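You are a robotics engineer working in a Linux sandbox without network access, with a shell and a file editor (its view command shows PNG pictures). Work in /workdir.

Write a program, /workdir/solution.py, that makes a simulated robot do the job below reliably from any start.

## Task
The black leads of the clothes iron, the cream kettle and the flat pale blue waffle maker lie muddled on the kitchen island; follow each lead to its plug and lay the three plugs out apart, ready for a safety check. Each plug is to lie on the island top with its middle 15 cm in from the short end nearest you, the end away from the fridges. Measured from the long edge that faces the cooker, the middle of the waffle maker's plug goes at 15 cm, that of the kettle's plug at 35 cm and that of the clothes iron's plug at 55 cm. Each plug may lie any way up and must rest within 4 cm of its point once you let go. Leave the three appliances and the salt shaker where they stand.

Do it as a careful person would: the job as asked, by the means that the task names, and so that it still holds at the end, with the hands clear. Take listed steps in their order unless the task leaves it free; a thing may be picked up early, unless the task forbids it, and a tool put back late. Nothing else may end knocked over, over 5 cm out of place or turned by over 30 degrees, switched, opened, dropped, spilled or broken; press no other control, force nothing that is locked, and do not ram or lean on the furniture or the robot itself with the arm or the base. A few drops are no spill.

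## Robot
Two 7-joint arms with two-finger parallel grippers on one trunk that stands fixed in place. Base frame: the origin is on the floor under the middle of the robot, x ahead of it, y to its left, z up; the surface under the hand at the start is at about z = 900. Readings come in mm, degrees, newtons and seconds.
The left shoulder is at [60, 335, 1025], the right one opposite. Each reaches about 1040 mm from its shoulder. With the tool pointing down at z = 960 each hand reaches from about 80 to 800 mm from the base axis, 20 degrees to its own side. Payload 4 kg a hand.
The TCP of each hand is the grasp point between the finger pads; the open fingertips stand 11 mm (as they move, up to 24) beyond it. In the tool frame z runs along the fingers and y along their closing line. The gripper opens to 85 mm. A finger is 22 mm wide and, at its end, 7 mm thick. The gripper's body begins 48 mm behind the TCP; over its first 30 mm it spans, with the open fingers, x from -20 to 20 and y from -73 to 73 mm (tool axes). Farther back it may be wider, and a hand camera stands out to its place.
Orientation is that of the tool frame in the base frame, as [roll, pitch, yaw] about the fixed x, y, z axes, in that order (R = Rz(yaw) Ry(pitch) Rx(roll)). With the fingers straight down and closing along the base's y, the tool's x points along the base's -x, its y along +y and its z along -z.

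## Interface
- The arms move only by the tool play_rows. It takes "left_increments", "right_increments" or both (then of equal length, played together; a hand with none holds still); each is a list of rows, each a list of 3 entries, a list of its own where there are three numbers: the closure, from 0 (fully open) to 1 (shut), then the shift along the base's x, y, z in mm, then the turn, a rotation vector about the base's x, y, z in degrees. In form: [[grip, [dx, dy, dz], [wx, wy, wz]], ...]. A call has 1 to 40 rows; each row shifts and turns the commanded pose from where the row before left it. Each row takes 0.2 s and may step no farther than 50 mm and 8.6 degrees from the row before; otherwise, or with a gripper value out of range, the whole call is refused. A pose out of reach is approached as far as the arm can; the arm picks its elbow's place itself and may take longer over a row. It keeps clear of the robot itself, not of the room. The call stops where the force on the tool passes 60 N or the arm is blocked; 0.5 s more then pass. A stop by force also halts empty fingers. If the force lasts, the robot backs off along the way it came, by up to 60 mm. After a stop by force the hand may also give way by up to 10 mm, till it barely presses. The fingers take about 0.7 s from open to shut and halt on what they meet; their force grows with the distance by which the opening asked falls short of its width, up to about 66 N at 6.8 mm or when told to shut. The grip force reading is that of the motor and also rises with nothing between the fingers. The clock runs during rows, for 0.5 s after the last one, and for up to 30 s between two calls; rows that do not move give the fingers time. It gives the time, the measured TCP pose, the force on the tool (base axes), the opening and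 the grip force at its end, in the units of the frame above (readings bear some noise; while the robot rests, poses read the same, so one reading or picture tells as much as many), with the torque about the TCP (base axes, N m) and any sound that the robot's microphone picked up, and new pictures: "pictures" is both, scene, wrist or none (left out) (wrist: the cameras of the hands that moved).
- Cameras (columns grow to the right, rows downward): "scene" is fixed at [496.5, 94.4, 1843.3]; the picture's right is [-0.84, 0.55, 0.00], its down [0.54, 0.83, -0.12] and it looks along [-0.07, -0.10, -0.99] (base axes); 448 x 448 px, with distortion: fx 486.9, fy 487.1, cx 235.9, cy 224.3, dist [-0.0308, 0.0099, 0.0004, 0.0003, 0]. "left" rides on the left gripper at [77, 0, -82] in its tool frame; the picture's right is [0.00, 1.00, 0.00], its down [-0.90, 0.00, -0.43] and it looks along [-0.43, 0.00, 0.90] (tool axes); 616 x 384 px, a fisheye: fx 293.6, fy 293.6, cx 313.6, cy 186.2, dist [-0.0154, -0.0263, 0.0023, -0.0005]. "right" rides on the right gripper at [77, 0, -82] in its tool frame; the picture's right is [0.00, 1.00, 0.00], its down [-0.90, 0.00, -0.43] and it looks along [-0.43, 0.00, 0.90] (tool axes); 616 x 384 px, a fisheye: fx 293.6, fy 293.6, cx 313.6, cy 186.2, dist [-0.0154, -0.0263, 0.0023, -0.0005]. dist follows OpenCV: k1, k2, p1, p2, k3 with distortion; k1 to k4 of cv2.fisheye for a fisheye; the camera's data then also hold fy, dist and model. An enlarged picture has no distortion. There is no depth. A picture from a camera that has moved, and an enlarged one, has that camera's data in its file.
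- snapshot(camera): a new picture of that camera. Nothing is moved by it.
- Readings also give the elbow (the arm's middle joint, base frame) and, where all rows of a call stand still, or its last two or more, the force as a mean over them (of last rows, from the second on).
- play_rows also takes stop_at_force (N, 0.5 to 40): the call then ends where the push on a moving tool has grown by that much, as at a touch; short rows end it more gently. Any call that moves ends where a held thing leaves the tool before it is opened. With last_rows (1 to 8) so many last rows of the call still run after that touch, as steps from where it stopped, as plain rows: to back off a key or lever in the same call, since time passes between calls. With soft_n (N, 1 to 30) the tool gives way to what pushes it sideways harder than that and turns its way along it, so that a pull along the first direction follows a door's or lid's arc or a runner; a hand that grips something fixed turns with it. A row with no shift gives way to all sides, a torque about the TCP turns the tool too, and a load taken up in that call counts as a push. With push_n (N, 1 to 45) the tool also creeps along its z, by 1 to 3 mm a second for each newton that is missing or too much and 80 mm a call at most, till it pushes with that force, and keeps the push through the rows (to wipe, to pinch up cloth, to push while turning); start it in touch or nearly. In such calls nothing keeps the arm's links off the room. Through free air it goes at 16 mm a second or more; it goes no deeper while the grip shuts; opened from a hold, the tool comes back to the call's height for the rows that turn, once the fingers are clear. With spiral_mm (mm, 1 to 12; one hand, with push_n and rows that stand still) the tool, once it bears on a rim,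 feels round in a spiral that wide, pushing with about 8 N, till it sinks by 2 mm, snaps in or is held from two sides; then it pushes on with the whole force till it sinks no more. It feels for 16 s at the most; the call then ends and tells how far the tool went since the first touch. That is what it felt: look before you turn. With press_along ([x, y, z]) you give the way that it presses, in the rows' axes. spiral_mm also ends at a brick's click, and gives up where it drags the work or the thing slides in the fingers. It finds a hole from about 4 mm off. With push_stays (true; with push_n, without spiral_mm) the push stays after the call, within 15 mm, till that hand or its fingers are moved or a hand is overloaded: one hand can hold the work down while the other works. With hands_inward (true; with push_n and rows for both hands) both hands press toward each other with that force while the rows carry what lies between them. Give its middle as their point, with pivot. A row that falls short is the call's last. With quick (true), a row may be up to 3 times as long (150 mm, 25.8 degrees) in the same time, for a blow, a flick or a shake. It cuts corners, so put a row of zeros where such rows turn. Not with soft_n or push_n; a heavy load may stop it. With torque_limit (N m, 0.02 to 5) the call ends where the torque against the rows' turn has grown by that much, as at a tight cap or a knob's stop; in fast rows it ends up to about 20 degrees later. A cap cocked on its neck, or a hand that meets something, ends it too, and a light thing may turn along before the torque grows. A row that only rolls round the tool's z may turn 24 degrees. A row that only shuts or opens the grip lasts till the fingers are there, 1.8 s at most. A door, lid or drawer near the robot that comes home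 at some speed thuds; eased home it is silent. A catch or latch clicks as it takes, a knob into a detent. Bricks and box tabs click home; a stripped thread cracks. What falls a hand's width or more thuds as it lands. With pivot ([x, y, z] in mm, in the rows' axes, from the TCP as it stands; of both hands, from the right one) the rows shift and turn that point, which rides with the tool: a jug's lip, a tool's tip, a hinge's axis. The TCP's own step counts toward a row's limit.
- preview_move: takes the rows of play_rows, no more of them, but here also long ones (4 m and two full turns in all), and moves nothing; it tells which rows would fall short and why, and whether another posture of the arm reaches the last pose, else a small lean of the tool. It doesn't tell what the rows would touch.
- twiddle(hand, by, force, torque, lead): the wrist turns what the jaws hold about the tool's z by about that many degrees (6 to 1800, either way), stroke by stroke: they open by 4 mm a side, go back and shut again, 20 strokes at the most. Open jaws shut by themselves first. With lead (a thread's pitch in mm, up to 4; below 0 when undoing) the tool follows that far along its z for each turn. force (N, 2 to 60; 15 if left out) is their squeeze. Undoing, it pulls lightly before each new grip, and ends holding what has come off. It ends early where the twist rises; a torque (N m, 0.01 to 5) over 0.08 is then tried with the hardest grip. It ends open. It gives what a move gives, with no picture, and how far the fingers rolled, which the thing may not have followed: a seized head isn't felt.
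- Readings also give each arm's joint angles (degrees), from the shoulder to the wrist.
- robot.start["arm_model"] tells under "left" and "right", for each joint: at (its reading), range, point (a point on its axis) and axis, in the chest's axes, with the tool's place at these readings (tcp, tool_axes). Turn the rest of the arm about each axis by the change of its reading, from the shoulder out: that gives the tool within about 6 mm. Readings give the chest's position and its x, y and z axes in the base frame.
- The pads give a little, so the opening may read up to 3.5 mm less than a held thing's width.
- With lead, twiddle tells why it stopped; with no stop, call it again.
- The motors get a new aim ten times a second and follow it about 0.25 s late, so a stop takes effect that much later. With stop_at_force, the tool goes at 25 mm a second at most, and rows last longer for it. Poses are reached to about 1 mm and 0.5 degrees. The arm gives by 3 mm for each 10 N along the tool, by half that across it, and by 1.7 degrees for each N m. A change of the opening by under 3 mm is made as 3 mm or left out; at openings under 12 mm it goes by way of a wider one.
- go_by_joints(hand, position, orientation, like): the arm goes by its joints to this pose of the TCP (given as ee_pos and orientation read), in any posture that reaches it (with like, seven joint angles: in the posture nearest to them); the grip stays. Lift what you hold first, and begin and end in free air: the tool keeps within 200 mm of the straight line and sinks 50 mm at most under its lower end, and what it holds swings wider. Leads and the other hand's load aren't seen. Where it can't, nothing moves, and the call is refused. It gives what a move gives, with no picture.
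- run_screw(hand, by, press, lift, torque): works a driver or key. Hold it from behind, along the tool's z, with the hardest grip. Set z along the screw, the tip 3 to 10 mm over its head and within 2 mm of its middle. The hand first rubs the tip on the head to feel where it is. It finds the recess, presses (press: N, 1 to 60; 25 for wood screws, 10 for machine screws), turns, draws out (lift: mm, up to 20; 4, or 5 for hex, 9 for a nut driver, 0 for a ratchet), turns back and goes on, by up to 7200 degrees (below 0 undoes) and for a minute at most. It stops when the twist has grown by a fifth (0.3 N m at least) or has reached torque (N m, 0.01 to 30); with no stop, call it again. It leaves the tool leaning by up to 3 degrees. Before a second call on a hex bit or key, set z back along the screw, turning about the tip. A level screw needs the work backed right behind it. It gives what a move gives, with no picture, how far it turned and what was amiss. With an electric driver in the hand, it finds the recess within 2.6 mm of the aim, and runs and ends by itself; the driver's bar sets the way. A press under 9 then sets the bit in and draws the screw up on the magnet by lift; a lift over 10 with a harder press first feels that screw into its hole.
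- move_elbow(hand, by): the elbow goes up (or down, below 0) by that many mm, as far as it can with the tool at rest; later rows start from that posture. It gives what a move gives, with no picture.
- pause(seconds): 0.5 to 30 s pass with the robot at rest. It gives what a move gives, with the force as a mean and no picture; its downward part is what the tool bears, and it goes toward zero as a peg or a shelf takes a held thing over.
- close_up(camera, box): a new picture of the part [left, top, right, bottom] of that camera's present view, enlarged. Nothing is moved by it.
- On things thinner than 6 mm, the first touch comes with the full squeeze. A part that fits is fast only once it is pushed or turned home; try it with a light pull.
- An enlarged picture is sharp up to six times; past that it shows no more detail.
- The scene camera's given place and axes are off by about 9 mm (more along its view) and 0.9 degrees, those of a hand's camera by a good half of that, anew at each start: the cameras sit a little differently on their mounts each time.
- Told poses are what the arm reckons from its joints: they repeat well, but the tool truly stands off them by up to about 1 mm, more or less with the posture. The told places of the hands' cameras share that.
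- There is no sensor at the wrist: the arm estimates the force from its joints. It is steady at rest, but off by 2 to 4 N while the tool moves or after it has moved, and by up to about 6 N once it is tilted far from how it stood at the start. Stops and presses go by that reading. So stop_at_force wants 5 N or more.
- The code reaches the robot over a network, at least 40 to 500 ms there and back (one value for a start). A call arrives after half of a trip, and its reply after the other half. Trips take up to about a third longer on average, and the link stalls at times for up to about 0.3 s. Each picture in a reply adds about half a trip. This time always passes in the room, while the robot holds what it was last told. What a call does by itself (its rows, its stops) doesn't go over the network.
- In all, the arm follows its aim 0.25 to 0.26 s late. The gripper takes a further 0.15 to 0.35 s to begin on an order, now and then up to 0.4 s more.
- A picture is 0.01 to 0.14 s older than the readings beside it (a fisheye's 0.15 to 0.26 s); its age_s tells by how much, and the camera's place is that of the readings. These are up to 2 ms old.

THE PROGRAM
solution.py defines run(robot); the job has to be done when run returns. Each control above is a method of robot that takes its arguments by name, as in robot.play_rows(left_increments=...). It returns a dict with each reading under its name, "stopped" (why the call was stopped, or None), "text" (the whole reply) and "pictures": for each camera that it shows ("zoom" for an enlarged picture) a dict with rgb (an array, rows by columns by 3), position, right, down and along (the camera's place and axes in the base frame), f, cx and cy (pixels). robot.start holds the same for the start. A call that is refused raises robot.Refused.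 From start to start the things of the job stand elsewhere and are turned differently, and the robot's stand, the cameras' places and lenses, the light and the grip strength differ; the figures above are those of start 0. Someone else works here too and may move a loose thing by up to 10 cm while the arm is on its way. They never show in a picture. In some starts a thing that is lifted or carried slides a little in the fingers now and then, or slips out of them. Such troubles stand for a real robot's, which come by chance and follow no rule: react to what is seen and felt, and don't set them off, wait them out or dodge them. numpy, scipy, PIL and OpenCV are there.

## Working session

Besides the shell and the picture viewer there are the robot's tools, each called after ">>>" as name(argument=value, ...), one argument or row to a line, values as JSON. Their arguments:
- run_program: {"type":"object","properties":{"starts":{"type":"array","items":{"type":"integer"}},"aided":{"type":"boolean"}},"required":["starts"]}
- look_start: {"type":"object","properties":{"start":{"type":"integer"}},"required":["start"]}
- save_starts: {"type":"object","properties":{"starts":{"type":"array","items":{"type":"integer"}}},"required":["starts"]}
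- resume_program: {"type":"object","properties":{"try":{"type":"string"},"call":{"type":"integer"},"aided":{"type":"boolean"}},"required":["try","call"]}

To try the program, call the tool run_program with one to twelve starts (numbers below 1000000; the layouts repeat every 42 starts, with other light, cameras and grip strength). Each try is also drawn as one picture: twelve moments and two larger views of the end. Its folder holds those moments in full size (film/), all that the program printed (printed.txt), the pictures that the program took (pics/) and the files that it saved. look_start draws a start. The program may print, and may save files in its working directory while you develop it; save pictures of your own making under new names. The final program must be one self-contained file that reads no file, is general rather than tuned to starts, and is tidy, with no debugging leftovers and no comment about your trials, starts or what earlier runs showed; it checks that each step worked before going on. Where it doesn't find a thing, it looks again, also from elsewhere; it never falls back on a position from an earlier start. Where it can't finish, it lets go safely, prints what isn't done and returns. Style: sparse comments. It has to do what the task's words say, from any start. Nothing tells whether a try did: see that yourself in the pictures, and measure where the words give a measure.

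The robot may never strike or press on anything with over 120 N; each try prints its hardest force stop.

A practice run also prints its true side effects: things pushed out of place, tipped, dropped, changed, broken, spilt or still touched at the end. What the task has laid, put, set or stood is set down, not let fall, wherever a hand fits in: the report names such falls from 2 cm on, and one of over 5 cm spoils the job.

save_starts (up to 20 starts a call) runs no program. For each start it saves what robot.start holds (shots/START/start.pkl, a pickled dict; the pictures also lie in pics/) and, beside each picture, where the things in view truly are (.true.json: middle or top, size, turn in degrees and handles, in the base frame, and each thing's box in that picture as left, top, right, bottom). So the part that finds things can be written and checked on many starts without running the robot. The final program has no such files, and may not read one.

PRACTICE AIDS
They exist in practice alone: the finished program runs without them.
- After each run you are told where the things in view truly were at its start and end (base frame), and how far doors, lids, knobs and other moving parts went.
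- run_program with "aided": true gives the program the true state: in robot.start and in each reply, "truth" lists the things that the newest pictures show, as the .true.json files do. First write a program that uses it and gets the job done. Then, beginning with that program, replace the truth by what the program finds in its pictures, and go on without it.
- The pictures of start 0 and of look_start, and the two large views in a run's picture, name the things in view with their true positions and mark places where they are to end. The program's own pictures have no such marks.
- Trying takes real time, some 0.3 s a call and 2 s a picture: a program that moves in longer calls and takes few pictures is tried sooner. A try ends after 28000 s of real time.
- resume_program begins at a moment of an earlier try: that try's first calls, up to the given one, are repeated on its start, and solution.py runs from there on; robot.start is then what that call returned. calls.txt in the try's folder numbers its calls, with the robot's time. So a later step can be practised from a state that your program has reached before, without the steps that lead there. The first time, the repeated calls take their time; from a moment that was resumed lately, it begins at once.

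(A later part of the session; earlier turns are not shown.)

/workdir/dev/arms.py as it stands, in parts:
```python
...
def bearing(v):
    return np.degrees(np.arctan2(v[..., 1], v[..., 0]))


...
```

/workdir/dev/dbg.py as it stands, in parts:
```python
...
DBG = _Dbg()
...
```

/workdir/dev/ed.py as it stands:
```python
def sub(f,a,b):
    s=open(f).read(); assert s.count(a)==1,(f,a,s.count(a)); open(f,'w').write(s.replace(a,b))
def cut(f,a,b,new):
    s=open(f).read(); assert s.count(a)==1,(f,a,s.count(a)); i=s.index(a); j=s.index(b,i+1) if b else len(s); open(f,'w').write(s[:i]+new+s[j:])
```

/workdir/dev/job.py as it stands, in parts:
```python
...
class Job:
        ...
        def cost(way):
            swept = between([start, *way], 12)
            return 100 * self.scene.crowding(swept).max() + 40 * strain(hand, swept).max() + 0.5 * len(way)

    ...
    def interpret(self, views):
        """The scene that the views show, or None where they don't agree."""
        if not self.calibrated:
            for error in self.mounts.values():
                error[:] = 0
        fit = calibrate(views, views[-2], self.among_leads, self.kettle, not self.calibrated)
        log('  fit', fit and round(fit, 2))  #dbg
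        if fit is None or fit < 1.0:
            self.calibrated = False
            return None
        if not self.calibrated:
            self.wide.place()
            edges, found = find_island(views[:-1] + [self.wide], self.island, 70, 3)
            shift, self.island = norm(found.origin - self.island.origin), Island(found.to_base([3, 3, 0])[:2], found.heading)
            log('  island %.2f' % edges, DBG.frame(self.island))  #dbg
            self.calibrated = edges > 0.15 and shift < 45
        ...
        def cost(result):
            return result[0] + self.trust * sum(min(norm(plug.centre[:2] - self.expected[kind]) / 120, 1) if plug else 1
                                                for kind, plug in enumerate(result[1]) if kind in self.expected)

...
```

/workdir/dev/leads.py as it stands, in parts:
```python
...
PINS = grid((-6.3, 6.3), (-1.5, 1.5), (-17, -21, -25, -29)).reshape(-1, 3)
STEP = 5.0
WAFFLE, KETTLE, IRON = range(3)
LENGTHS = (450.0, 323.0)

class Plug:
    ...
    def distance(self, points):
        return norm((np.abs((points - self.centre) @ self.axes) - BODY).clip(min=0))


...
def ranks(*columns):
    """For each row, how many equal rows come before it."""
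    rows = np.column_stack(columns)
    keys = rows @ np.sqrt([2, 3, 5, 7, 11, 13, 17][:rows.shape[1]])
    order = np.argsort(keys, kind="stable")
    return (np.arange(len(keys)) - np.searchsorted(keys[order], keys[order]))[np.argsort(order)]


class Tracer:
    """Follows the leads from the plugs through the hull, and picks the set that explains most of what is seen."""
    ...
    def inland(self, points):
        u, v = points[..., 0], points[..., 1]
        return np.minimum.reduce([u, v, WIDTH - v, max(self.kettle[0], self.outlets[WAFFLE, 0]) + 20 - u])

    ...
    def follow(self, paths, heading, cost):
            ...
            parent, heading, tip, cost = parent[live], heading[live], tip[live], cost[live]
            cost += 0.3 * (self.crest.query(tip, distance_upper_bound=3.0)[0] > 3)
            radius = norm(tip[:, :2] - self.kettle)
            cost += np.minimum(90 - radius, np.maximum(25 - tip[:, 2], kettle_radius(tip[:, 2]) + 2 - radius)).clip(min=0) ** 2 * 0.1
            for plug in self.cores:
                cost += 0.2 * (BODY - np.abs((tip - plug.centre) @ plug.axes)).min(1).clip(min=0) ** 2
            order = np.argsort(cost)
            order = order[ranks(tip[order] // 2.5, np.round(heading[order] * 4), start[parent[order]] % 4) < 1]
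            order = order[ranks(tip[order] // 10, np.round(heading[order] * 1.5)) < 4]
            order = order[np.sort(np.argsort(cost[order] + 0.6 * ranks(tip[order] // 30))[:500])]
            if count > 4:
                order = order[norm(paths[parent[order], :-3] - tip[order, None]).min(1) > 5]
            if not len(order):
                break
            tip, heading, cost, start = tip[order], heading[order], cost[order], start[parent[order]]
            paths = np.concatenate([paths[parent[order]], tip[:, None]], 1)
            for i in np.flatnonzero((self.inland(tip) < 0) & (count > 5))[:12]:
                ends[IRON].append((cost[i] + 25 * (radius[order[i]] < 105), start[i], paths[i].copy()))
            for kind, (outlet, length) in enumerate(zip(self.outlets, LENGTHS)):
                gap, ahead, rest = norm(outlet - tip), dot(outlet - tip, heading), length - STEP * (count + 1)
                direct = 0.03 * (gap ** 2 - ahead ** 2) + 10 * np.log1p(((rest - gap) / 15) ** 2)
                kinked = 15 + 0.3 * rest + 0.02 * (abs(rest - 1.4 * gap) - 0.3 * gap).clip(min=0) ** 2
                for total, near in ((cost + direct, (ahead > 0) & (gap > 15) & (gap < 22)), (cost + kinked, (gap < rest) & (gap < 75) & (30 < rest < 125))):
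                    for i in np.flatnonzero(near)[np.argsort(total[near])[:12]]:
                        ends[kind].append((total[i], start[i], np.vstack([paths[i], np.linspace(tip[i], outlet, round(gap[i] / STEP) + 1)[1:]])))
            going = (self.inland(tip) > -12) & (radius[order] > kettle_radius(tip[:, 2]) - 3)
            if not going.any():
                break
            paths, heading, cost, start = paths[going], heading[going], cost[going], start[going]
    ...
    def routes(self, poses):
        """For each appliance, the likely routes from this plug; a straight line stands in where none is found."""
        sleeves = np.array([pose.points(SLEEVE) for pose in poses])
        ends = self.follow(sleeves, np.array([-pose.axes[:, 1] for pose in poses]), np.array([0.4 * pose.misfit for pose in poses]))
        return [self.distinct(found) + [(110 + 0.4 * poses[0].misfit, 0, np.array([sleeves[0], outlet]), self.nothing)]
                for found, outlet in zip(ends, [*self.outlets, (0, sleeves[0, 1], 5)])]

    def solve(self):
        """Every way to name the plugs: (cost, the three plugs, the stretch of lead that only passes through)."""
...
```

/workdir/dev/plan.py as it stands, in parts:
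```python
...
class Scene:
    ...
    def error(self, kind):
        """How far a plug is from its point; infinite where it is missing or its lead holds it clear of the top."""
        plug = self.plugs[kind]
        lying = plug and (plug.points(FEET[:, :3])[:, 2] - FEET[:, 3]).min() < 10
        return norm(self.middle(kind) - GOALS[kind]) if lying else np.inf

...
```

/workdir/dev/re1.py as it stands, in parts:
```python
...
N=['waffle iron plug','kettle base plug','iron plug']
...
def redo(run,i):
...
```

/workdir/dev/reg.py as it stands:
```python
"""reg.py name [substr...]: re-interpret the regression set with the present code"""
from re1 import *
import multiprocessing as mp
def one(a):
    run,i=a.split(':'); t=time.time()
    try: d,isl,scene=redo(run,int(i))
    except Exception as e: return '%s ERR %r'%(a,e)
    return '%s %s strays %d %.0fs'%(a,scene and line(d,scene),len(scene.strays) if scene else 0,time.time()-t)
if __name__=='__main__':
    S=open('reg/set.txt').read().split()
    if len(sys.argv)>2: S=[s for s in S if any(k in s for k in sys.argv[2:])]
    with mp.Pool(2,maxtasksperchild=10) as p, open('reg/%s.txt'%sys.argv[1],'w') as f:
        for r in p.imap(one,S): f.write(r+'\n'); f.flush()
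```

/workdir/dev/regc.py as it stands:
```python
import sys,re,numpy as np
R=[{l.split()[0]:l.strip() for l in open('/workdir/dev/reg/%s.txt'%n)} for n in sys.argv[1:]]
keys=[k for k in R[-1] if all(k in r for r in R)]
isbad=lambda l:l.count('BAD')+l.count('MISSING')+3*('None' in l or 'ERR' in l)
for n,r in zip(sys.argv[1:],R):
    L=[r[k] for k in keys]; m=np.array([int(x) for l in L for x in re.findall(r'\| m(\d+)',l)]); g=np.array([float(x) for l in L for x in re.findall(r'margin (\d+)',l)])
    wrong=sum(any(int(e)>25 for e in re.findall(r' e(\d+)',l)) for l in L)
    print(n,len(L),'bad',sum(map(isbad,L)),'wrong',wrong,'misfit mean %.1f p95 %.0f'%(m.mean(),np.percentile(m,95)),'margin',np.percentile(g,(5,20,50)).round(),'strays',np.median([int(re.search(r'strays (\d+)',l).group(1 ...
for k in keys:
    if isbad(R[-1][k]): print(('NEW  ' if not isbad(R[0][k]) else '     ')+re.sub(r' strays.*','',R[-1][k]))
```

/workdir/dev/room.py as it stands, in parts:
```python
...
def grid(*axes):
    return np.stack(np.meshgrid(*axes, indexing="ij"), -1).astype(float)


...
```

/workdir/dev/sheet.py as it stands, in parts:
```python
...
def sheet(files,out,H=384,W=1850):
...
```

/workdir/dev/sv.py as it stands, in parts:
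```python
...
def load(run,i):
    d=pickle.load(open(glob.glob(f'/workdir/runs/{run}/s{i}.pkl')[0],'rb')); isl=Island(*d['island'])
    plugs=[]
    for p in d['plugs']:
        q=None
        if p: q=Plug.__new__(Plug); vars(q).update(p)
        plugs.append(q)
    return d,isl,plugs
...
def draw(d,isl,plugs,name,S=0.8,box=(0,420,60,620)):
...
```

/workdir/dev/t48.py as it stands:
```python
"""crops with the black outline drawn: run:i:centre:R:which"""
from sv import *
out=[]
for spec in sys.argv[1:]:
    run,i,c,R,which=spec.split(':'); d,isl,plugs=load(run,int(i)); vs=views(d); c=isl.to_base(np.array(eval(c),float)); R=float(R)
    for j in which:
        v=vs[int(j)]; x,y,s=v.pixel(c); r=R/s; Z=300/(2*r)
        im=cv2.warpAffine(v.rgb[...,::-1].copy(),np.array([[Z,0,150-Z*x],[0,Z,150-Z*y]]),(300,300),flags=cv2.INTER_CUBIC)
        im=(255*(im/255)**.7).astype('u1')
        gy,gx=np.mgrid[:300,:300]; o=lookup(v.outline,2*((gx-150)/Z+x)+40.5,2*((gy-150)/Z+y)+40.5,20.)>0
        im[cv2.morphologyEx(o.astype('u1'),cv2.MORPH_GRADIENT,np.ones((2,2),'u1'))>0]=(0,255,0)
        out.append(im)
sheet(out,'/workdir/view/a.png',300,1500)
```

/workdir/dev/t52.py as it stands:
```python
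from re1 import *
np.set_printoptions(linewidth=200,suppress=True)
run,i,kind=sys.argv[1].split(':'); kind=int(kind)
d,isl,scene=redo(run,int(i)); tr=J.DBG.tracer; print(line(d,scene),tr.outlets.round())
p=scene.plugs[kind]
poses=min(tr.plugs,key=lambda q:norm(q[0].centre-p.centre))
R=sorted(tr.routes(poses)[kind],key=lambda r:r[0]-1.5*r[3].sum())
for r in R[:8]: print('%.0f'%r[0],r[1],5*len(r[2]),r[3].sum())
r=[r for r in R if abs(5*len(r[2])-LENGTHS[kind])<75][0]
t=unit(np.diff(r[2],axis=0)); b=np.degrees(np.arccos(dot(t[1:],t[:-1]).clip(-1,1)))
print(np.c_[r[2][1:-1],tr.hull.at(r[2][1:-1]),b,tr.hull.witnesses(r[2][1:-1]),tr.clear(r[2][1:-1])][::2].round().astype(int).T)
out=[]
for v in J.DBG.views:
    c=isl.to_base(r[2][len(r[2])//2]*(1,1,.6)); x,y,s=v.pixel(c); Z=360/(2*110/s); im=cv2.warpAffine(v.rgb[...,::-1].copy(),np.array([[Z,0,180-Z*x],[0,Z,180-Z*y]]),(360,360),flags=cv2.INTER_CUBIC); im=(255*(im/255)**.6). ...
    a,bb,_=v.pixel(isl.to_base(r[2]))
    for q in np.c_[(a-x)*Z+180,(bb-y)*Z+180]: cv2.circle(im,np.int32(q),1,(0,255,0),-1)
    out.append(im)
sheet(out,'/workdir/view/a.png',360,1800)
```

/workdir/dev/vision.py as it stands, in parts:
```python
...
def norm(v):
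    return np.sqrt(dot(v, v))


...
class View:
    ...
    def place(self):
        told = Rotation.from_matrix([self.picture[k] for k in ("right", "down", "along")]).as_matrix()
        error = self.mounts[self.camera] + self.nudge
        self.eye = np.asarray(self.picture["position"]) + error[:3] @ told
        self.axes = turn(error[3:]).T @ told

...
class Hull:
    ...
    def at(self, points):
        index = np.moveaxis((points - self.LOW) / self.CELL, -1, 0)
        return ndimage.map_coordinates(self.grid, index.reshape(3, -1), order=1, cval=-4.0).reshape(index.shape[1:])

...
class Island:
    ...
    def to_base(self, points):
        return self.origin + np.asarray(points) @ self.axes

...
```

```bash
cd /workdir/dev; export OMP_NUM_THREADS=1 OPENBLAS_NUM_THREADS=1; python - <<'E'
from ed import *
sub('job.py',"""                error[:] = 0
        fit""","""                error[:] = 0
            for view in views:
                view.place()
        fit""")
E
FIRST=1 python reg.py v6 :0; python regc.py base v6;  sort -k3 -n reg/v6.txt | head -5 | cut -c1-150
```

```text
base 46 bad 8 wrong 0 misfit mean 7.6 p95 32 margin [32. 41. 58.] strays 360.0 t 13.4
v6 46 bad 5 wrong 1 misfit mean 3.7 p95 10 margin [20. 36. 58.] strays 436.0 t 19.0
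     013_start26:0 margin 33 | m0 L455 e0 y0 t2/1 | m4 L330 e3 y-1 t19/2 BAD | m1 L240 e1 y0 t2/0 
     013_start27:0 margin 22 | m2 L390 e1 y0 t1/3 BAD | m5 L330 e1 y-1 t12/10 | m2 L165 e0 y0 t1/1 
     015_start27:0 margin 19 | m3 L395 e1 y0 t5/3 BAD | m3 L325 e1 y-1 t11/10 | m1 L165 e0 y0 t1/1 
     017_start41:0 margin 3 | m3 L450 e1 y0 t18/17 | m4 L10 e131 y22 t26/5 BAD | m9 L430 e129 y-23 t6/23 BAD 
017_start41:0 margin 3 | m3 L450 e1 y0 t18/17 | m4 L10 e131 y22 t26/5 BAD | m9 L430 e129 y-23 t6/23 BAD  strays 464 26s
016_start35:0 margin 18 | m2 L455 e1 y0 t14/13 | m1 L325 e1 y0 t3/4 | m1 L270 e1 y-1 t1/3  strays 345 19s
015_start27:0 margin 19 | m3 L395 e1 y0 t5/3 BAD | m3 L325 e1 y-1 t11/10 | m1 L165 e0 y0 t1/1  strays 496 16s
013_start27:0 margin 22 | m2 L390 e1 y0 t1/3 BAD | m5 L330 e1 y-1 t12/10 | m2 L165 e0 y0 t1/1  strays 641 23s
016_start27:0 margin 22 | m3 L425 e0 y1 t2/3 | m5 L325 e1 y0 t11/10 | m3 L165 e0 y0 t1/1  strays 620 16s
```

```bash
cd /workdir/dev; export OMP_NUM_THREADS=1 OPENBLAS_NUM_THREADS=1; python - <<'E'
from ed import *
sub('t52.py',"poses=min(tr.plugs,key=lambda q:norm(q[0].centre-p.centre))","poses=min(tr.plugs,key=lambda q:norm(isl.to_base(q[0].centre)-d['T'][N[kind]]['centre'])); print([(q[0].centre.round(),round(q[0].misfit),len(q)) for q in tr.plugs])")
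sub('t52.py',"r=[r for r in R if abs(5*len(r[2])-LENGTHS[kind])<75][0]","r=min(R,key=lambda r:abs(5*len(r[2])-LENGTHS[kind]))")
E
FIRST=1 python t52.py 017_start41:0:1; python t48.py "017_start41:0:(180,420,15):60:0123456789"
```

```text
margin 3 | m3 L450 e1 y0 t18/17 | m4 L10 e131 y22 t26/5 BAD | m9 L430 e129 y-23 t6/23 BAD  [[402. 201.  20.]
 [334. 338.  10.]]
[(array([226., 211.,  30.]), 3, 1), (array([172., 430.,  28.]), 4, 1), (array([165., 297.,  31.]), 9, 1)]
208 0 1245 105
208 0 1240 105
207 0 1240 104
114 0 10 0
[]
```

View /workdir/view/a.png

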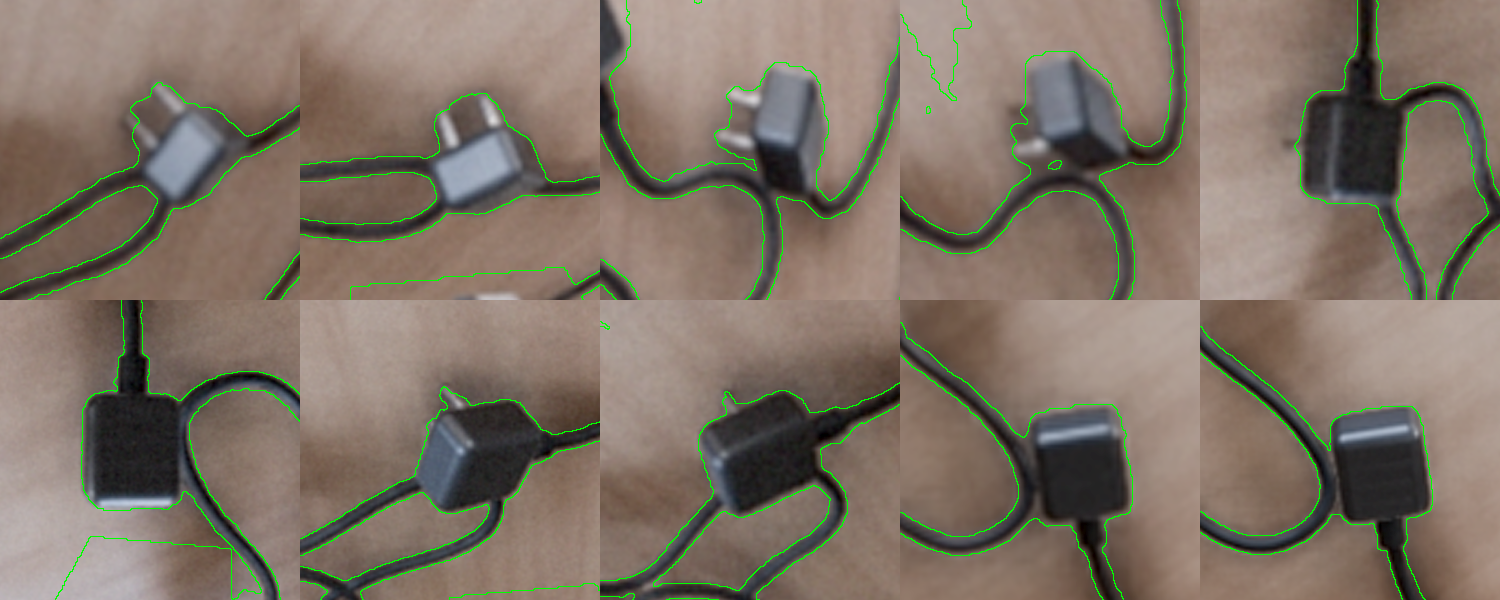

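```bash
cd /workdir/dev; export OMP_NUM_THREADS=1 OPENBLAS_NUM_THREADS=1; cat > t53.py <<'E'
from re1 import *
import pickle
np.set_printoptions(linewidth=200,suppress=True)
d,isl,scene=redo('017_start41',0); tr=J.DBG.tracer
m=tr.marks[norm(tr.marks-(190,410,15))<45]; m=m[np.argsort(bearing(m-(205,400,0)))]
print(np.c_[m,tr.hull.at(m),tr.plugs[1][0].distance(m)].round(1))
g=tr.hull.at(grid(np.arange(165,235,2),np.arange(380,440,2),np.arange(0,40,1.)))
print(g[...,:18].max(2).round().astype(int))
E
FIRST=1 python t53.py
```

```text
[[192.  396.   20.    2.9  15.3]
 [194.  388.   22.    2.9  20.8]
 [196.  382.   22.    3.1  26.2]
 [198.  376.   24.    2.9  31.8]
 [200.  370.   24.    2.9  37.8]
 [224.  434.   18.    2.7  27.6]
 [216.  436.   18.    2.9  19.5]
 [210.  436.   18.    3.1  13.6]
 [204.  434.   18.    3.1   8.4]
 [194.  444.    4.    0.3  10.8]
 [188.  448.    4.    1.6  11.7]
 [188.  430.    0.    4.1  10.4]
 [192.  414.   16.    3.1   6.7]
 [192.  408.   16.    3.   10. ]
 [192.  402.   18.    3.1  12.6]]
[[-4 -4 -4 ...  6  6  6]
 [-4 -4 -4 ...  8  8  8]
 [-4 -4 -4 ... 10  9  9]
 ...
 [-4 -4 -4 ...  2  0 -2]
 [-4 -4 -4 ...  1 -1 -3]
 [-4 -4 -4 ...  0 -2 -4]]
```

```bash
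cd /workdir/dev; export OMP_NUM_THREADS=1 OPENBLAS_NUM_THREADS=1; cat > t54.py <<'E'
from re1 import *
import inspect,leads,textwrap
np.set_printoptions(linewidth=200,suppress=True)
d,isl,scene=redo('017_start41',0); tr=J.DBG.tracer
src=textwrap.dedent(inspect.getsource(Tracer.follow))
src=src.replace("        for i in np.flatnonzero((self.inland(tip) < 0)","        if 16<count<40: k=np.argmax(tip[:,0]+30*heading[:,0]-100*(abs(tip[:,1]-425)>30)); print(count,len(tip),'min %.1f'%cost.min(),tip[0].round(),'| most u',tip[k].round(),heading[k].round(2),'%.1f'%cost[k])\n        for i in np.flatnonzero((self.inland(tip) < 0)")
exec(src,vars(leads)); Tracer.follow=leads.follow
tr.routes(tr.plugs[2])
E
FIRST=1 python t54.py
```

```text
17 171 min 9.7 [191. 398.  19.] | most u [199. 397.  16.] [ 0.55  0.83 -0.12] 23.8
18 238 min 9.8 [189. 403.  19.] | most u [196. 395.  19.] [ 0.81  0.11 -0.57] 49.3
19 221 min 9.9 [189. 408.  19.] | most u [199. 400.  20.] [ 0.93  0.28 -0.25] 47.8
20 332 min 10.0 [192. 413.  15.] | most u [199. 401.   8.] [ 0.96  0.03 -0.29] 51.7
21 425 min 10.3 [191. 418.  14.] | most u [199. 403.   8.] [ 0.96  0.09 -0.28] 54.9
22 500 min 10.6 [191. 423.  13.] | most u [198. 419.  26.] [0.87 0.41 0.28] 32.5
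23 500 min 10.9 [191. 428.  12.] | most u [195. 420.  29.] [ 0.94  0.3  -0.15] 38.6
24 500 min 11.4 [190. 433.  10.] | most u [195. 428.  30.] [0.54 0.26 0.8 ] 19.8
25 500 min 11.7 [189. 437.   8.] | most u [200. 434.  12.] [ 0.74  0.65 -0.17] 15.9
26 500 min 12.1 [188. 442.   7.] | most u [198. 439.  30.] [0.65 0.74 0.15] 22.0
27 500 min 12.1 [188. 447.   5.] | most u [195. 445.   4.] [ 0.49  0.78 -0.4 ] 18.0
28 500 min 13.1 [188. 452.   6.] | most u [195. 450.   3.] [ 0.6   0.78 -0.18] 24.7
29 500 min 13.8 [185. 457.  11.] | most u [196. 449.  -2.] [ 0.91  0.34 -0.26] 37.8
30 500 min 14.8 [185. 462.  13.] | most u [196. 449.  -6.] [ 0.82 -0.22 -0.52] 51.3
31 500 min 15.1 [186. 466.  17.] | most u [189. 448.  18.] [ 0.7 -0.4 -0.6] 49.0
32 500 min 15.4 [187. 472.  14.] | most u [187. 446.  31.] [ 0.93 -0.22  0.3 ] 39.4
33 500 min 15.6 [188. 477.  13.] | most u [191. 445.  31.] [ 0.97 -0.24 -0.  ] 44.0
34 500 min 15.8 [190. 482.  13.] | most u [195. 441.  30.] [ 0.96 -0.29 -0.03] 42.4
35 500 min 16.2 [191. 486.  12.] | most u [194. 451.  -1.] [ 0.89  0.35 -0.28] 53.3
36 500 min 16.7 [192. 491.  10.] | most u [193. 431.   4.] [ 0.88 -0.47 -0.09] 45.8
37 500 min 16.8 [191. 496.   8.] | most u [194. 424.   5.] [ 0.75 -0.65  0.12] 47.5
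38 500 min 17.0 [190. 500.   6.] | most u [198. 423.  32.] [ 0.94 -0.33 -0.08] 55.1
39 500 min 17.1 [189. 506.   5.] | most u [199. 420.  21.] [ 0.65 -0.45 -0.61] 52.7
```

```bash
cd /workdir/dev; export OMP_NUM_THREADS=1 OPENBLAS_NUM_THREADS=1; mkdir -p /workdir/tcache; cat > tc.py <<'E'
"""cache tracers of hard surveys"""
from re1 import *
import pickle,multiprocessing as mp
S='017_start41:0 022_start83:0 022_start83:1 022_start83:2 022_start83:3 022_start80:0 013_start27:0 015_start27:0 016_start27:0 016_start27:1 016_start27:2 015_start27:4 015_start27:7 016_start27:5 011_start15:3 015_start5:11 016_start35:0 016_start28:0 010_start8:0 016_start30:8 013_start19:6 013_start21:0 022_start82:1 013_start26:0'.split()
def one(a):
    run,i=a.split(':'); d,isl,scene=redo(run,int(i)); t=J.DBG.tracer; t.hull.views=None; d.pop('pics')
    pickle.dump((d,isl,t),open('/workdir/tcache/%s.pkl'%a,'wb'))
if __name__=='__main__':
    with mp.Pool(2) as p: p.map(one,sys.argv[1:] or S,1)
E
FIRST=1 python tc.py; cat > ts.py <<'E'
from re1 import *
import pickle,multiprocessing as mp
def one(f):
    d,isl,t=pickle.load(open(f,'rb')); t0=time.time(); R=t.solve(); ok=lambda r:all(p and norm(isl.to_base(p.centre)-d['T'][n]['centre'])<30 for p,n in zip(r[1],N))
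    good=[r for r in R if ok(r)][0]; bad=[r for r in R if not ok(r)][0]
    return f.split('start')[1][:-4],round(bad[0]-good[0]),[5*len(p.lead) for p in good[1][:2]],good[0],time.time()-t0
if __name__=='__main__':
    with mp.Pool(2) as p: R=p.map(one,sorted(glob.glob('/workdir/tcache/*.pkl')),1)
    print(os.environ.get('P'),'sum %.0f t %.1f'%(sum(r[3] for r in R),np.mean([r[4] for r in R])),'margins',np.sort([r[1] for r in R])[:8],[(r[0],r[1],r[2]) for r in R if r[1]<15 or abs(r[2][0]-450)>70 or abs(r[2][1]-323)>35])
E
python - <<'E'
from ed import *
cut('leads.py',"            order = order[ranks(tip[order] // 10, np","            if count > 4","""            crowd = PP[0] * ranks(tip[order] // 10, np.round(heading[order] * PP[4])) + PP[1] * ranks(tip[order] // 10) + PP[2] * ranks(tip[order] // 30)
            order = order[np.sort(np.argsort(cost[order] + crowd)[:int(PP[3])])]
""")
sub('leads.py',"STEP = 5.0\n","STEP = 5.0\nimport os; PP = eval(os.environ.get('P', '3,0,0.15,800,1.5'))  #dbg\n")
E
for P in 3,0,0.15,800,1.5 0,1,0,500,1.5 3,0.3,0.05,500,1.5; do P=$P python ts.py; done
```

```text
3,0,0.15,800,1.5 sum -4178 t 23.0 margins [ 7 19 20 24 27 28 28 31] [('35:0', 7, [450, 325]), ('41:0', 24, [445, 455]), ('83:1', 31, [450, 445])]
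Still running in the background as job /tmp/bash_jobs.1000/1a79f138f739 (pid 7261).
```

```bash
cat /tmp/bash_jobs.1000/1a79f138f739/stdout; cd /workdir/dev; export OMP_NUM_THREADS=1 OPENBLAS_NUM_THREADS=1; cat > t55.py <<'E'
from re1 import *
import pickle,cProfile,pstats
d,isl,t=pickle.load(open('/workdir/tcache/017_start41:0.pkl','rb'))
cProfile.run('t.solve()','/tmp/p'); pstats.Stats('/tmp/p').sort_stats('tottime').print_stats(10)
E
python t55.py | tail -18 | cut -c1-150
```

```text
3,0,0.15,800,1.5 sum -4178 t 23.0 margins [ 7 19 20 24 27 28 28 31] [('35:0', 7, [450, 325]), ('41:0', 24, [445, 455]), ('83:1', 31, [450, 445])]
0,1,0,500,1.5 sum -4265 t 15.1 margins [ 6 12 14 16 18 20 21 24] [('15:3', 45, [375, 325]), ('27:7', 73, [10, 325]), ('27:0', 12, [400, 325]), ('27:1', 14, [450, 320]), ('35:0', 6, [450, 325])]
3,0.3,0.05,500,1.5 sum -4218 t 16.4 margins [ 2  8 18 19 23 24 28 30] [('27:0', 2, [390, 320]), ('35:0', 8, [450, 325]), ('41:0', 30, [445, 440])]
         838941 function calls (838933 primitive calls) in 21.865 seconds

   Ordered by: internal time
   List reduced from 149 to 10 due to restriction <10>

   ncalls  tottime  percall  cumtime  percall filename:lineno(function)
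        4   11.283    2.821   21.310    5.327 /workdir/dev/leads.py:131(follow)
    15680    2.652    0.000    2.652    0.000 {method 'argsort' of 'numpy.ndarray' objects}
    14483    2.068    0.000    2.068    0.000 {method 'reduce' of 'numpy.ufunc' objects}
     1120    1.227    0.001    1.227    0.001 {built-in method scipy.ndimage._nd_image.geometric_transform}
    10144    1.107    0.000    1.107    0.000 {built-in method numpy._core._multiarray_umath.c_einsum}
     4480    0.652    0.000    0.652    0.000 {method 'searchsorted' of 'numpy.ndarray' objects}
       10    0.435    0.044    0.540    0.054 /workdir/dev/leads.py:174(distinct)
     4480    0.331    0.000    3.788    0.001 /workdir/dev/leads.py:90(ranks)
     7904    0.217    0.000    1.369    0.000 /workdir/dev/vision.py:35(norm)
```

```bash
cd /workdir/dev; export OMP_NUM_THREADS=1 OPENBLAS_NUM_THREADS=1; grep start35:0 reg/base.txt reg/v*.txt | cut -c1-60; sed -i 's/\[:int(PP\[3\])\]/[:int(PP[3]) if count < 110 else 200]/' leads.py; for P in 0,1,0.15,700,1.5 0.5,0.7,0.3,700,1.5 0,1.5,0.05,1000,1.5; do P=$P python ts.py; done
```

```text
reg/base.txt:016_start35:0 margin 22 | m7 L450 e1 y0 t14/13 
reg/v1.txt:016_start35:0 margin 11 | m2 L450 e1 y0 t13/13 | 
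reg/v2.txt:016_start35:0 margin 16 | m2 L450 e1 y0 t13/13 | 
reg/v5.txt:016_start35:0 margin 8 | m2 L455 e1 y0 t14/13 | m
reg/v6.txt:016_start35:0 margin 18 | m2 L455 e1 y0 t14/13 | 
0,1,0.15,700,1.5 sum -4116 t 9.6 margins [-14   5   5  17  25  28  33  34] [('27:0', 5, [455, 320]), ('35:0', 5, [450, 325]), ('41:0', 28, [450, 435]), ('83:0', 40, [450, 425]), ('83:2', -14, [445, 10])]
0.5,0.7,0.3,700,1.5 sum -3960 t 8.5 margins [-4  4 16 19 19 26 28 30] [('27:0', -4, [455, 320]), ('27:1', 16, [95, 325]), ('35:0', 4, [450, 320]), ('41:0', 30, [445, 430]), ('83:0', 28, [450, 430]), ('83:1', 42, [450, 430]), ('83:2', 54, [445, 455])]
0,1.5,0.05,1000,1.5 sum -4375 t 10.8 margins [ 7 10 10 11 13 19 21 23] [('27:0', 13, [375, 320]), ('27:0', 11, [395, 320]), ('27:2', 10, [385, 325]), ('30:8', 10, [450, 320]), ('35:0', 7, [450, 325])]
```

```bash
cd /workdir/dev; export OMP_NUM_THREADS=1 OPENBLAS_NUM_THREADS=1; for P in 0,2,0,1300,1.5 0,1.5,0.04,1300,1.5; do P=$P python ts.py; done; cat > t56.py <<'E'
from re1 import *
import pickle
out=[]
for a in sys.argv[1:]:
    run,i=a.split(':'); d0,_,_=load(run,int(i)); d,isl,t=pickle.load(open('/workdir/tcache/%s.pkl'%a,'rb')); d['pics']=d0['pics']; d['strays']=t.marks
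    for r in t.solve()[:2]: out.append(draw(d,isl,r[1],'%s %.0f %s'%(a[9:],r[0],[5*len(p.lead) for p in r[1] if p])))
sheet(out,'/workdir/view/a.png',336,1800)
E
P=0,1.5,0.05,1000,1.5 python t56.py 016_start35:0 016_start30:8 016_start27:2 013_start19:6
```

```text
0,2,0,1300,1.5 sum -4392 t 14.1 margins [ 7 10 14 16 20 20 23 24] [('27:0', 10, [405, 325]), ('27:2', 14, [385, 325]), ('35:0', 7, [450, 325])]
0,1.5,0.04,1300,1.5 sum -4421 t 15.1 margins [ 5 13 14 16 17 18 25 25] [('27:0', 13, [400, 320]), ('27:0', 14, [390, 320]), ('35:0', 5, [450, 320])]
```

View /workdir/view/a.png

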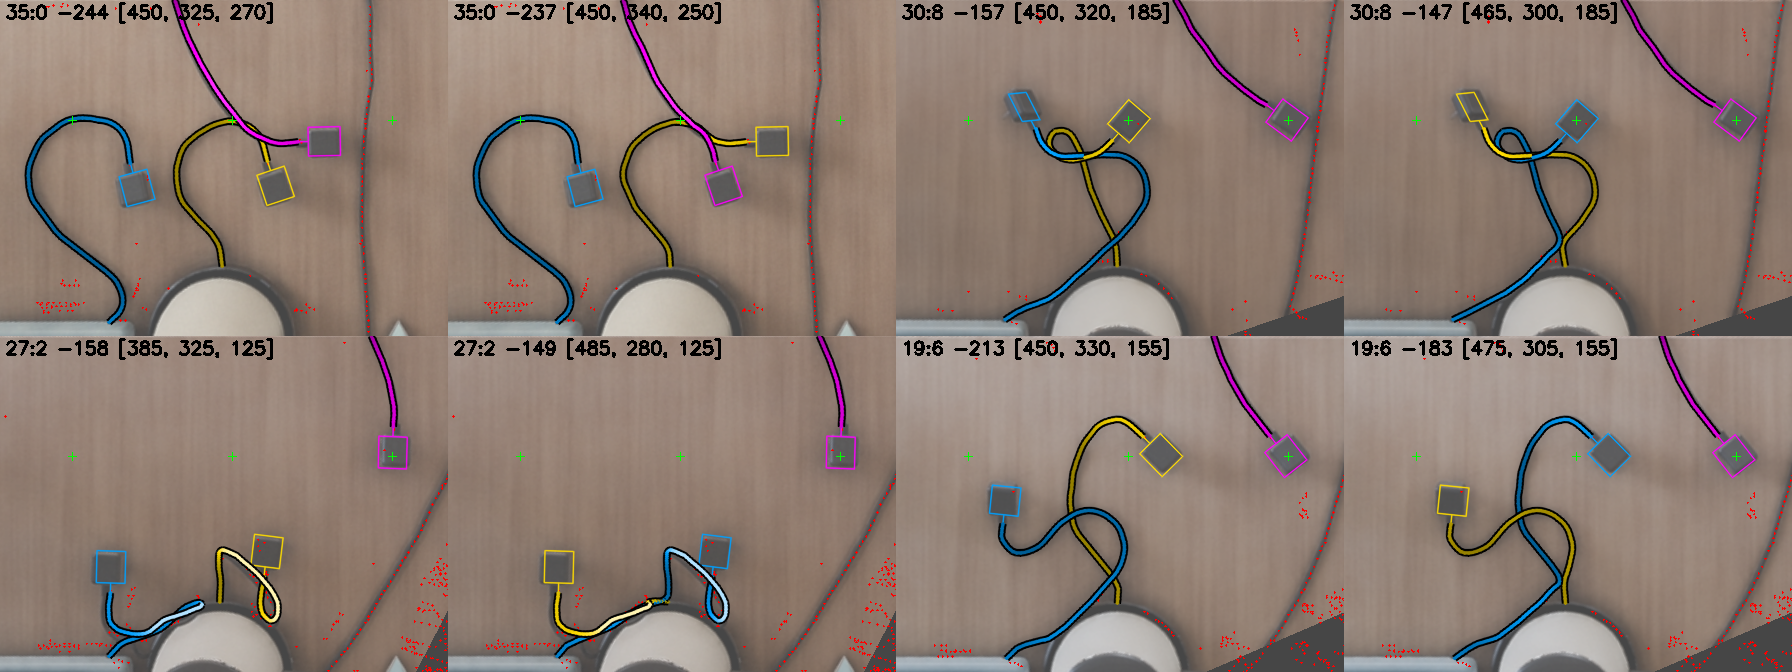

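```bash
cd /workdir/dev; export OMP_NUM_THREADS=1 OPENBLAS_NUM_THREADS=1; python - <<'E'
from ed import *
cut('leads.py',"            crowd = PP[0]","            if count > 4","""            order = order[np.argsort(cost[order] + 2 * ranks(tip[order] // 10))[:1300 if count < 110 else 200]]
""")
sub('leads.py',"import os; PP = eval(os.environ.get('P', '3,0,0.15,800,1.5'))  #dbg\n","")
sub('leads.py',"((rest - gap) / 15)","((rest - gap) / 11)")
sub('leads.py',"""            for i in np.flatnonzero((self.inland(tip) < 0) & (count > 5))[:12]:
""","""            for i in np.flatnonzero((self.inland(tip) < 0) & (count > 5))[:12]:
""")
sub('leads.py',"order = order[np.argsort(cost[order] + 2 * ranks(tip[order] // 10))[:1300 if count < 110 else 200]]","order = order[np.sort(np.argsort(cost[order] + 2 * ranks(tip[order] // 10))[:1300 if count < 110 else 200])]")
E
FIRST=1 python reg.py v7; python regc.py base v7;  sort -k3 -n reg/v7.txt | head -8 | cut -c1-150
```

```text
Still running in the background as job /tmp/bash_jobs.1000/71dc38632f36 (pid 7614).
```

```bash
cat /tmp/bash_jobs.1000/71dc38632f36/stdout | cut -c1-150; tail -5 /tmp/bash_jobs.1000/71dc38632f36/stderr; cd /workdir/dev; sed -n '/def follow/,/return ends/p' leads.py
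```

```text
base 107 bad 29 wrong 4 misfit mean 13.0 p95 48 margin [21. 44. 86.] strays 332.0 t 12.4
v7 107 bad 4 wrong 0 misfit mean 7.1 p95 26 margin [22. 38. 79.] strays 400.0 t 21.0
     013_start26:0 margin 49 | m0 L450 e0 y0 t2/1 | m4 L325 e3 y-1 t19/2 BAD | m1 L245 e1 y0 t2/0 
     013_start27:0 margin 15 | m2 L390 e1 y0 t1/3 BAD | m5 L320 e1 y-1 t12/10 | m2 L165 e0 y0 t1/1 
     015_start27:7 margin 141 | m25 L395 e1 y-1 t71/70 BAD | m33 L325 e0 y0 t89/90 | m9 L130 e2 y-1 t12/6 
     015_start5:11 margin 93 | m30 L405 e2 y-97 t83/90 BAD | m10 L320 e1 y0 t37/36 | m3 L160 e2 y0 t7/7 
016_start35:0 margin 9 | m2 L450 e1 y0 t14/13 | m1 L325 e1 y0 t3/4 | m1 L270 e1 y-1 t1/3  strays 345 27s
013_start27:0 margin 15 | m2 L390 e1 y0 t1/3 BAD | m5 L320 e1 y-1 t12/10 | m2 L165 e0 y0 t1/1  strays 637 20s
016_start27:0 margin 17 | m3 L450 e0 y1 t2/3 | m5 L325 e1 y0 t11/10 | m3 L165 e0 y0 t1/1  strays 619 20s
016_start27:2 margin 19 | m3 L450 e0 y1 t4/3 | m10 L325 e0 y0 t14/10 | m12 L125 e2 y0 t12/7  strays 657 24s
016_start28:0 margin 20 | m1 L450 e0 y0 t2/0 | m3 L330 e0 y0 t2/0 | m2 L1320 e0 y0 t4/4  strays 719 23s
022_start80:0 margin 20 | m0 L450 e1 y0 t0/0 | m8 L320 e1 y-1 t2/0 | m2 L275 e1 y0 t10/11  strays 225 27s
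015_start27:0 margin 26 | m3 L445 e1 y0 t5/3 | m3 L320 e1 y-1 t11/10 | m1 L165 e0 y0 t1/1  strays 501 21s
021_start28:0 margin 27 | m2 L450 e0 y0 t2/0 | m3 L330 e0 y0 t1/0 | m1 L705 e0 y-1 t3/4  strays 747 29s
    def follow(self, paths, heading, cost):
        """Beam search; gives (cost, start, path) for the paths that reach each appliance."""
        start, ends, paths = np.arange(len(paths)), ([], [], []), paths[:, None]
        for count in range(280):
            side = unit(np.cross(heading, (0.01, 0.02, 1)))
            turns = self.TURNS @ np.stack([side, np.cross(heading, side)], 1)
            parent = np.repeat(np.arange(len(paths)), len(self.TURNS))
            heading, bend = unit(heading[:, None] + turns).reshape(-1, 3), np.arctan(norm(turns)).ravel()
            tip = paths[parent, -1] + STEP * heading
            depth = self.hull.at(tip)
            cost = cost[parent] + 9 * bend ** 2 + 20 * bend ** 4 + 0.25 * (2.2 - depth).clip(min=0) ** 2 + 0.1 * (2.5 - tip[:, 2]).clip(min=0) ** 2
            live = np.flatnonzero((depth > -3.5) & (cost < min(cost.min() + 45, 110 + 0.8 * count)))
            parent, heading, tip, cost = parent[live], heading[live], tip[live], cost[live]
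            cost += 0.3 * (self.crest.query(tip, distance_upper_bound=3.0)[0] > 3)
            radius = norm(tip[:, :2] - self.kettle)
            cost += np.minimum(90 - radius, np.maximum(25 - tip[:, 2], kettle_radius(tip[:, 2]) + 2 - radius)).clip(min=0) ** 2 * 0.1
            for plug in self.cores:
                cost += 0.2 * (BODY - np.abs((tip - plug.centre) @ plug.axes)).min(1).clip(min=0) ** 2
            order = np.argsort(cost)
            order = order[ranks(tip[order] // 2.5, np.round(heading[order] * 4), start[parent[order]] % 4) < 1]
            order = order[np.sort(np.argsort(cost[order] + 2 * ranks(tip[order] // 10))[:1300 if count < 110 else 200])]
            if count > 4:
                order = order[norm(paths[parent[order], :-3] - tip[order, None]).min(1) > 5]
            if not len(order):
                break
            tip, heading, cost, start = tip[order], heading[order], cost[order], start[parent[order]]
            paths = np.concatenate([paths[parent[order]], tip[:, None]], 1)
            for i in np.flatnonzero((self.inland(tip) < 0) & (count > 5))[:12]:
                ends[IRON].append((cost[i] + 25 * (radius[order[i]] < 105), start[i], paths[i].copy()))
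            for kind, (outlet, length) in enumerate(zip(self.outlets, LENGTHS)):
                gap, ahead, rest = norm(outlet - tip), dot(outlet - tip, heading), length - STEP * (count + 1)
                direct = 0.03 * (gap ** 2 - ahead ** 2) + 10 * np.log1p(((rest - gap) / 11) ** 2)
                kinked = 15 + 0.3 * rest + 0.02 * (abs(rest - 1.4 * gap) - 0.3 * gap).clip(min=0) ** 2
                for total, near in ((cost + direct, (ahead > 0) & (gap > 15) & (gap < 22)), (cost + kinked, (gap < rest) & (gap < 75) & (30 < rest < 125))):
                    for i in np.flatnonzero(near)[np.argsort(total[near])[:12]]:
                        ends[kind].append((total[i], start[i], np.vstack([paths[i], np.linspace(tip[i], outlet, round(gap[i] / STEP) + 1)[1:]])))
            going = (self.inland(tip) > -12) & (radius[order] > kettle_radius(tip[:, 2]) - 3)
            if not going.any():
                break
            paths, heading, cost, start = paths[going], heading[going], cost[going], start[going]
        return ends
```

```bash
cd /workdir/dev; ls; cat build.py; wc -l vision.py room.py leads.py arms.py rods.py plan.py job.py
```

```text
aided1.py
aided2.py
arms.py
bad.txt
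base
build.py
cache.py
cal.py
common.py
data.py
dbg.py
ed.py
exp.py
feat.py
fin.py
fit.py
ident.py
job.py
job_015.py
job_016.py
job_old.py
l2.py
lab.py
leads.py
leads_015.py
lg.sh
lg2.sh
list.py
lite.py
mk.py
mont.py
moves.py
old010.py
optview.py
plan.py
plan_015.py
plan_016.py
plan_old.py
prep.py
re1.py
reall.py
reg
reg.py
regc.py
rods.py
rods_015.py
rods_016.py
rods_old.py
room.py
sheet.py
show.py
sv.py
t1.py
t10.py
t11.py
t12.py
t13.py
t14.py
t15.py
t16.py
t2.py
t20.py
t21.py
t22.py
t23.py
t24.py
t25.py
t26.py
t27.py
t28.py
t29.py
t3.py
t30.py
t31.py
t32.py
t33.py
t34.py
t35.py
t36.py
t37.py
t38.py
t39.py
t4.py
t40.py
t41.py
t42.py
t43.py
t44.py
t45.py
t46.py
t47.py
t48.py
t49.py
t5.py
t50.py
t51.py
t52.py
t53.py
t54.py
t55.py
t56.py
t6.py
t7.py
t8.py
t9.py
tc.py
train.py
ts.py
vision.py
zs.py
import sys,re
final=len(sys.argv)>1 and sys.argv[1]=='final'
parts=[]
for n in ('vision','room','leads','arms','rods','plan','job'):
    s=open(f'/workdir/dev/{n}.py').read()
    s=re.sub(r'^from (vision|room|leads|arms|rods|plan) import \*\n+','',s)
    if final: s=''.join(l for l in s.splitlines(True) if not l.rstrip().endswith('#dbg'))
    parts.append(s.strip('\n'))
if not final: parts.append(open('/workdir/dev/dbg.py').read().strip('\n'))
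head='"""Follow three muddled leads to their plugs and lay the plugs out on the kitchen island."""\n'
src=head+'\n\n\n'.join(parts)+'\n'
compile(src,'solution.py','exec')
open(sys.argv[2] if len(sys.argv)>2 else '/workdir/solution.py','w').write(src); print(len(src.splitlines()),'lines')
  282 vision.py
  114 room.py
  221 leads.py
  132 arms.py
  192 rods.py
  288 plan.py
  335 job.py
 1564 total
```

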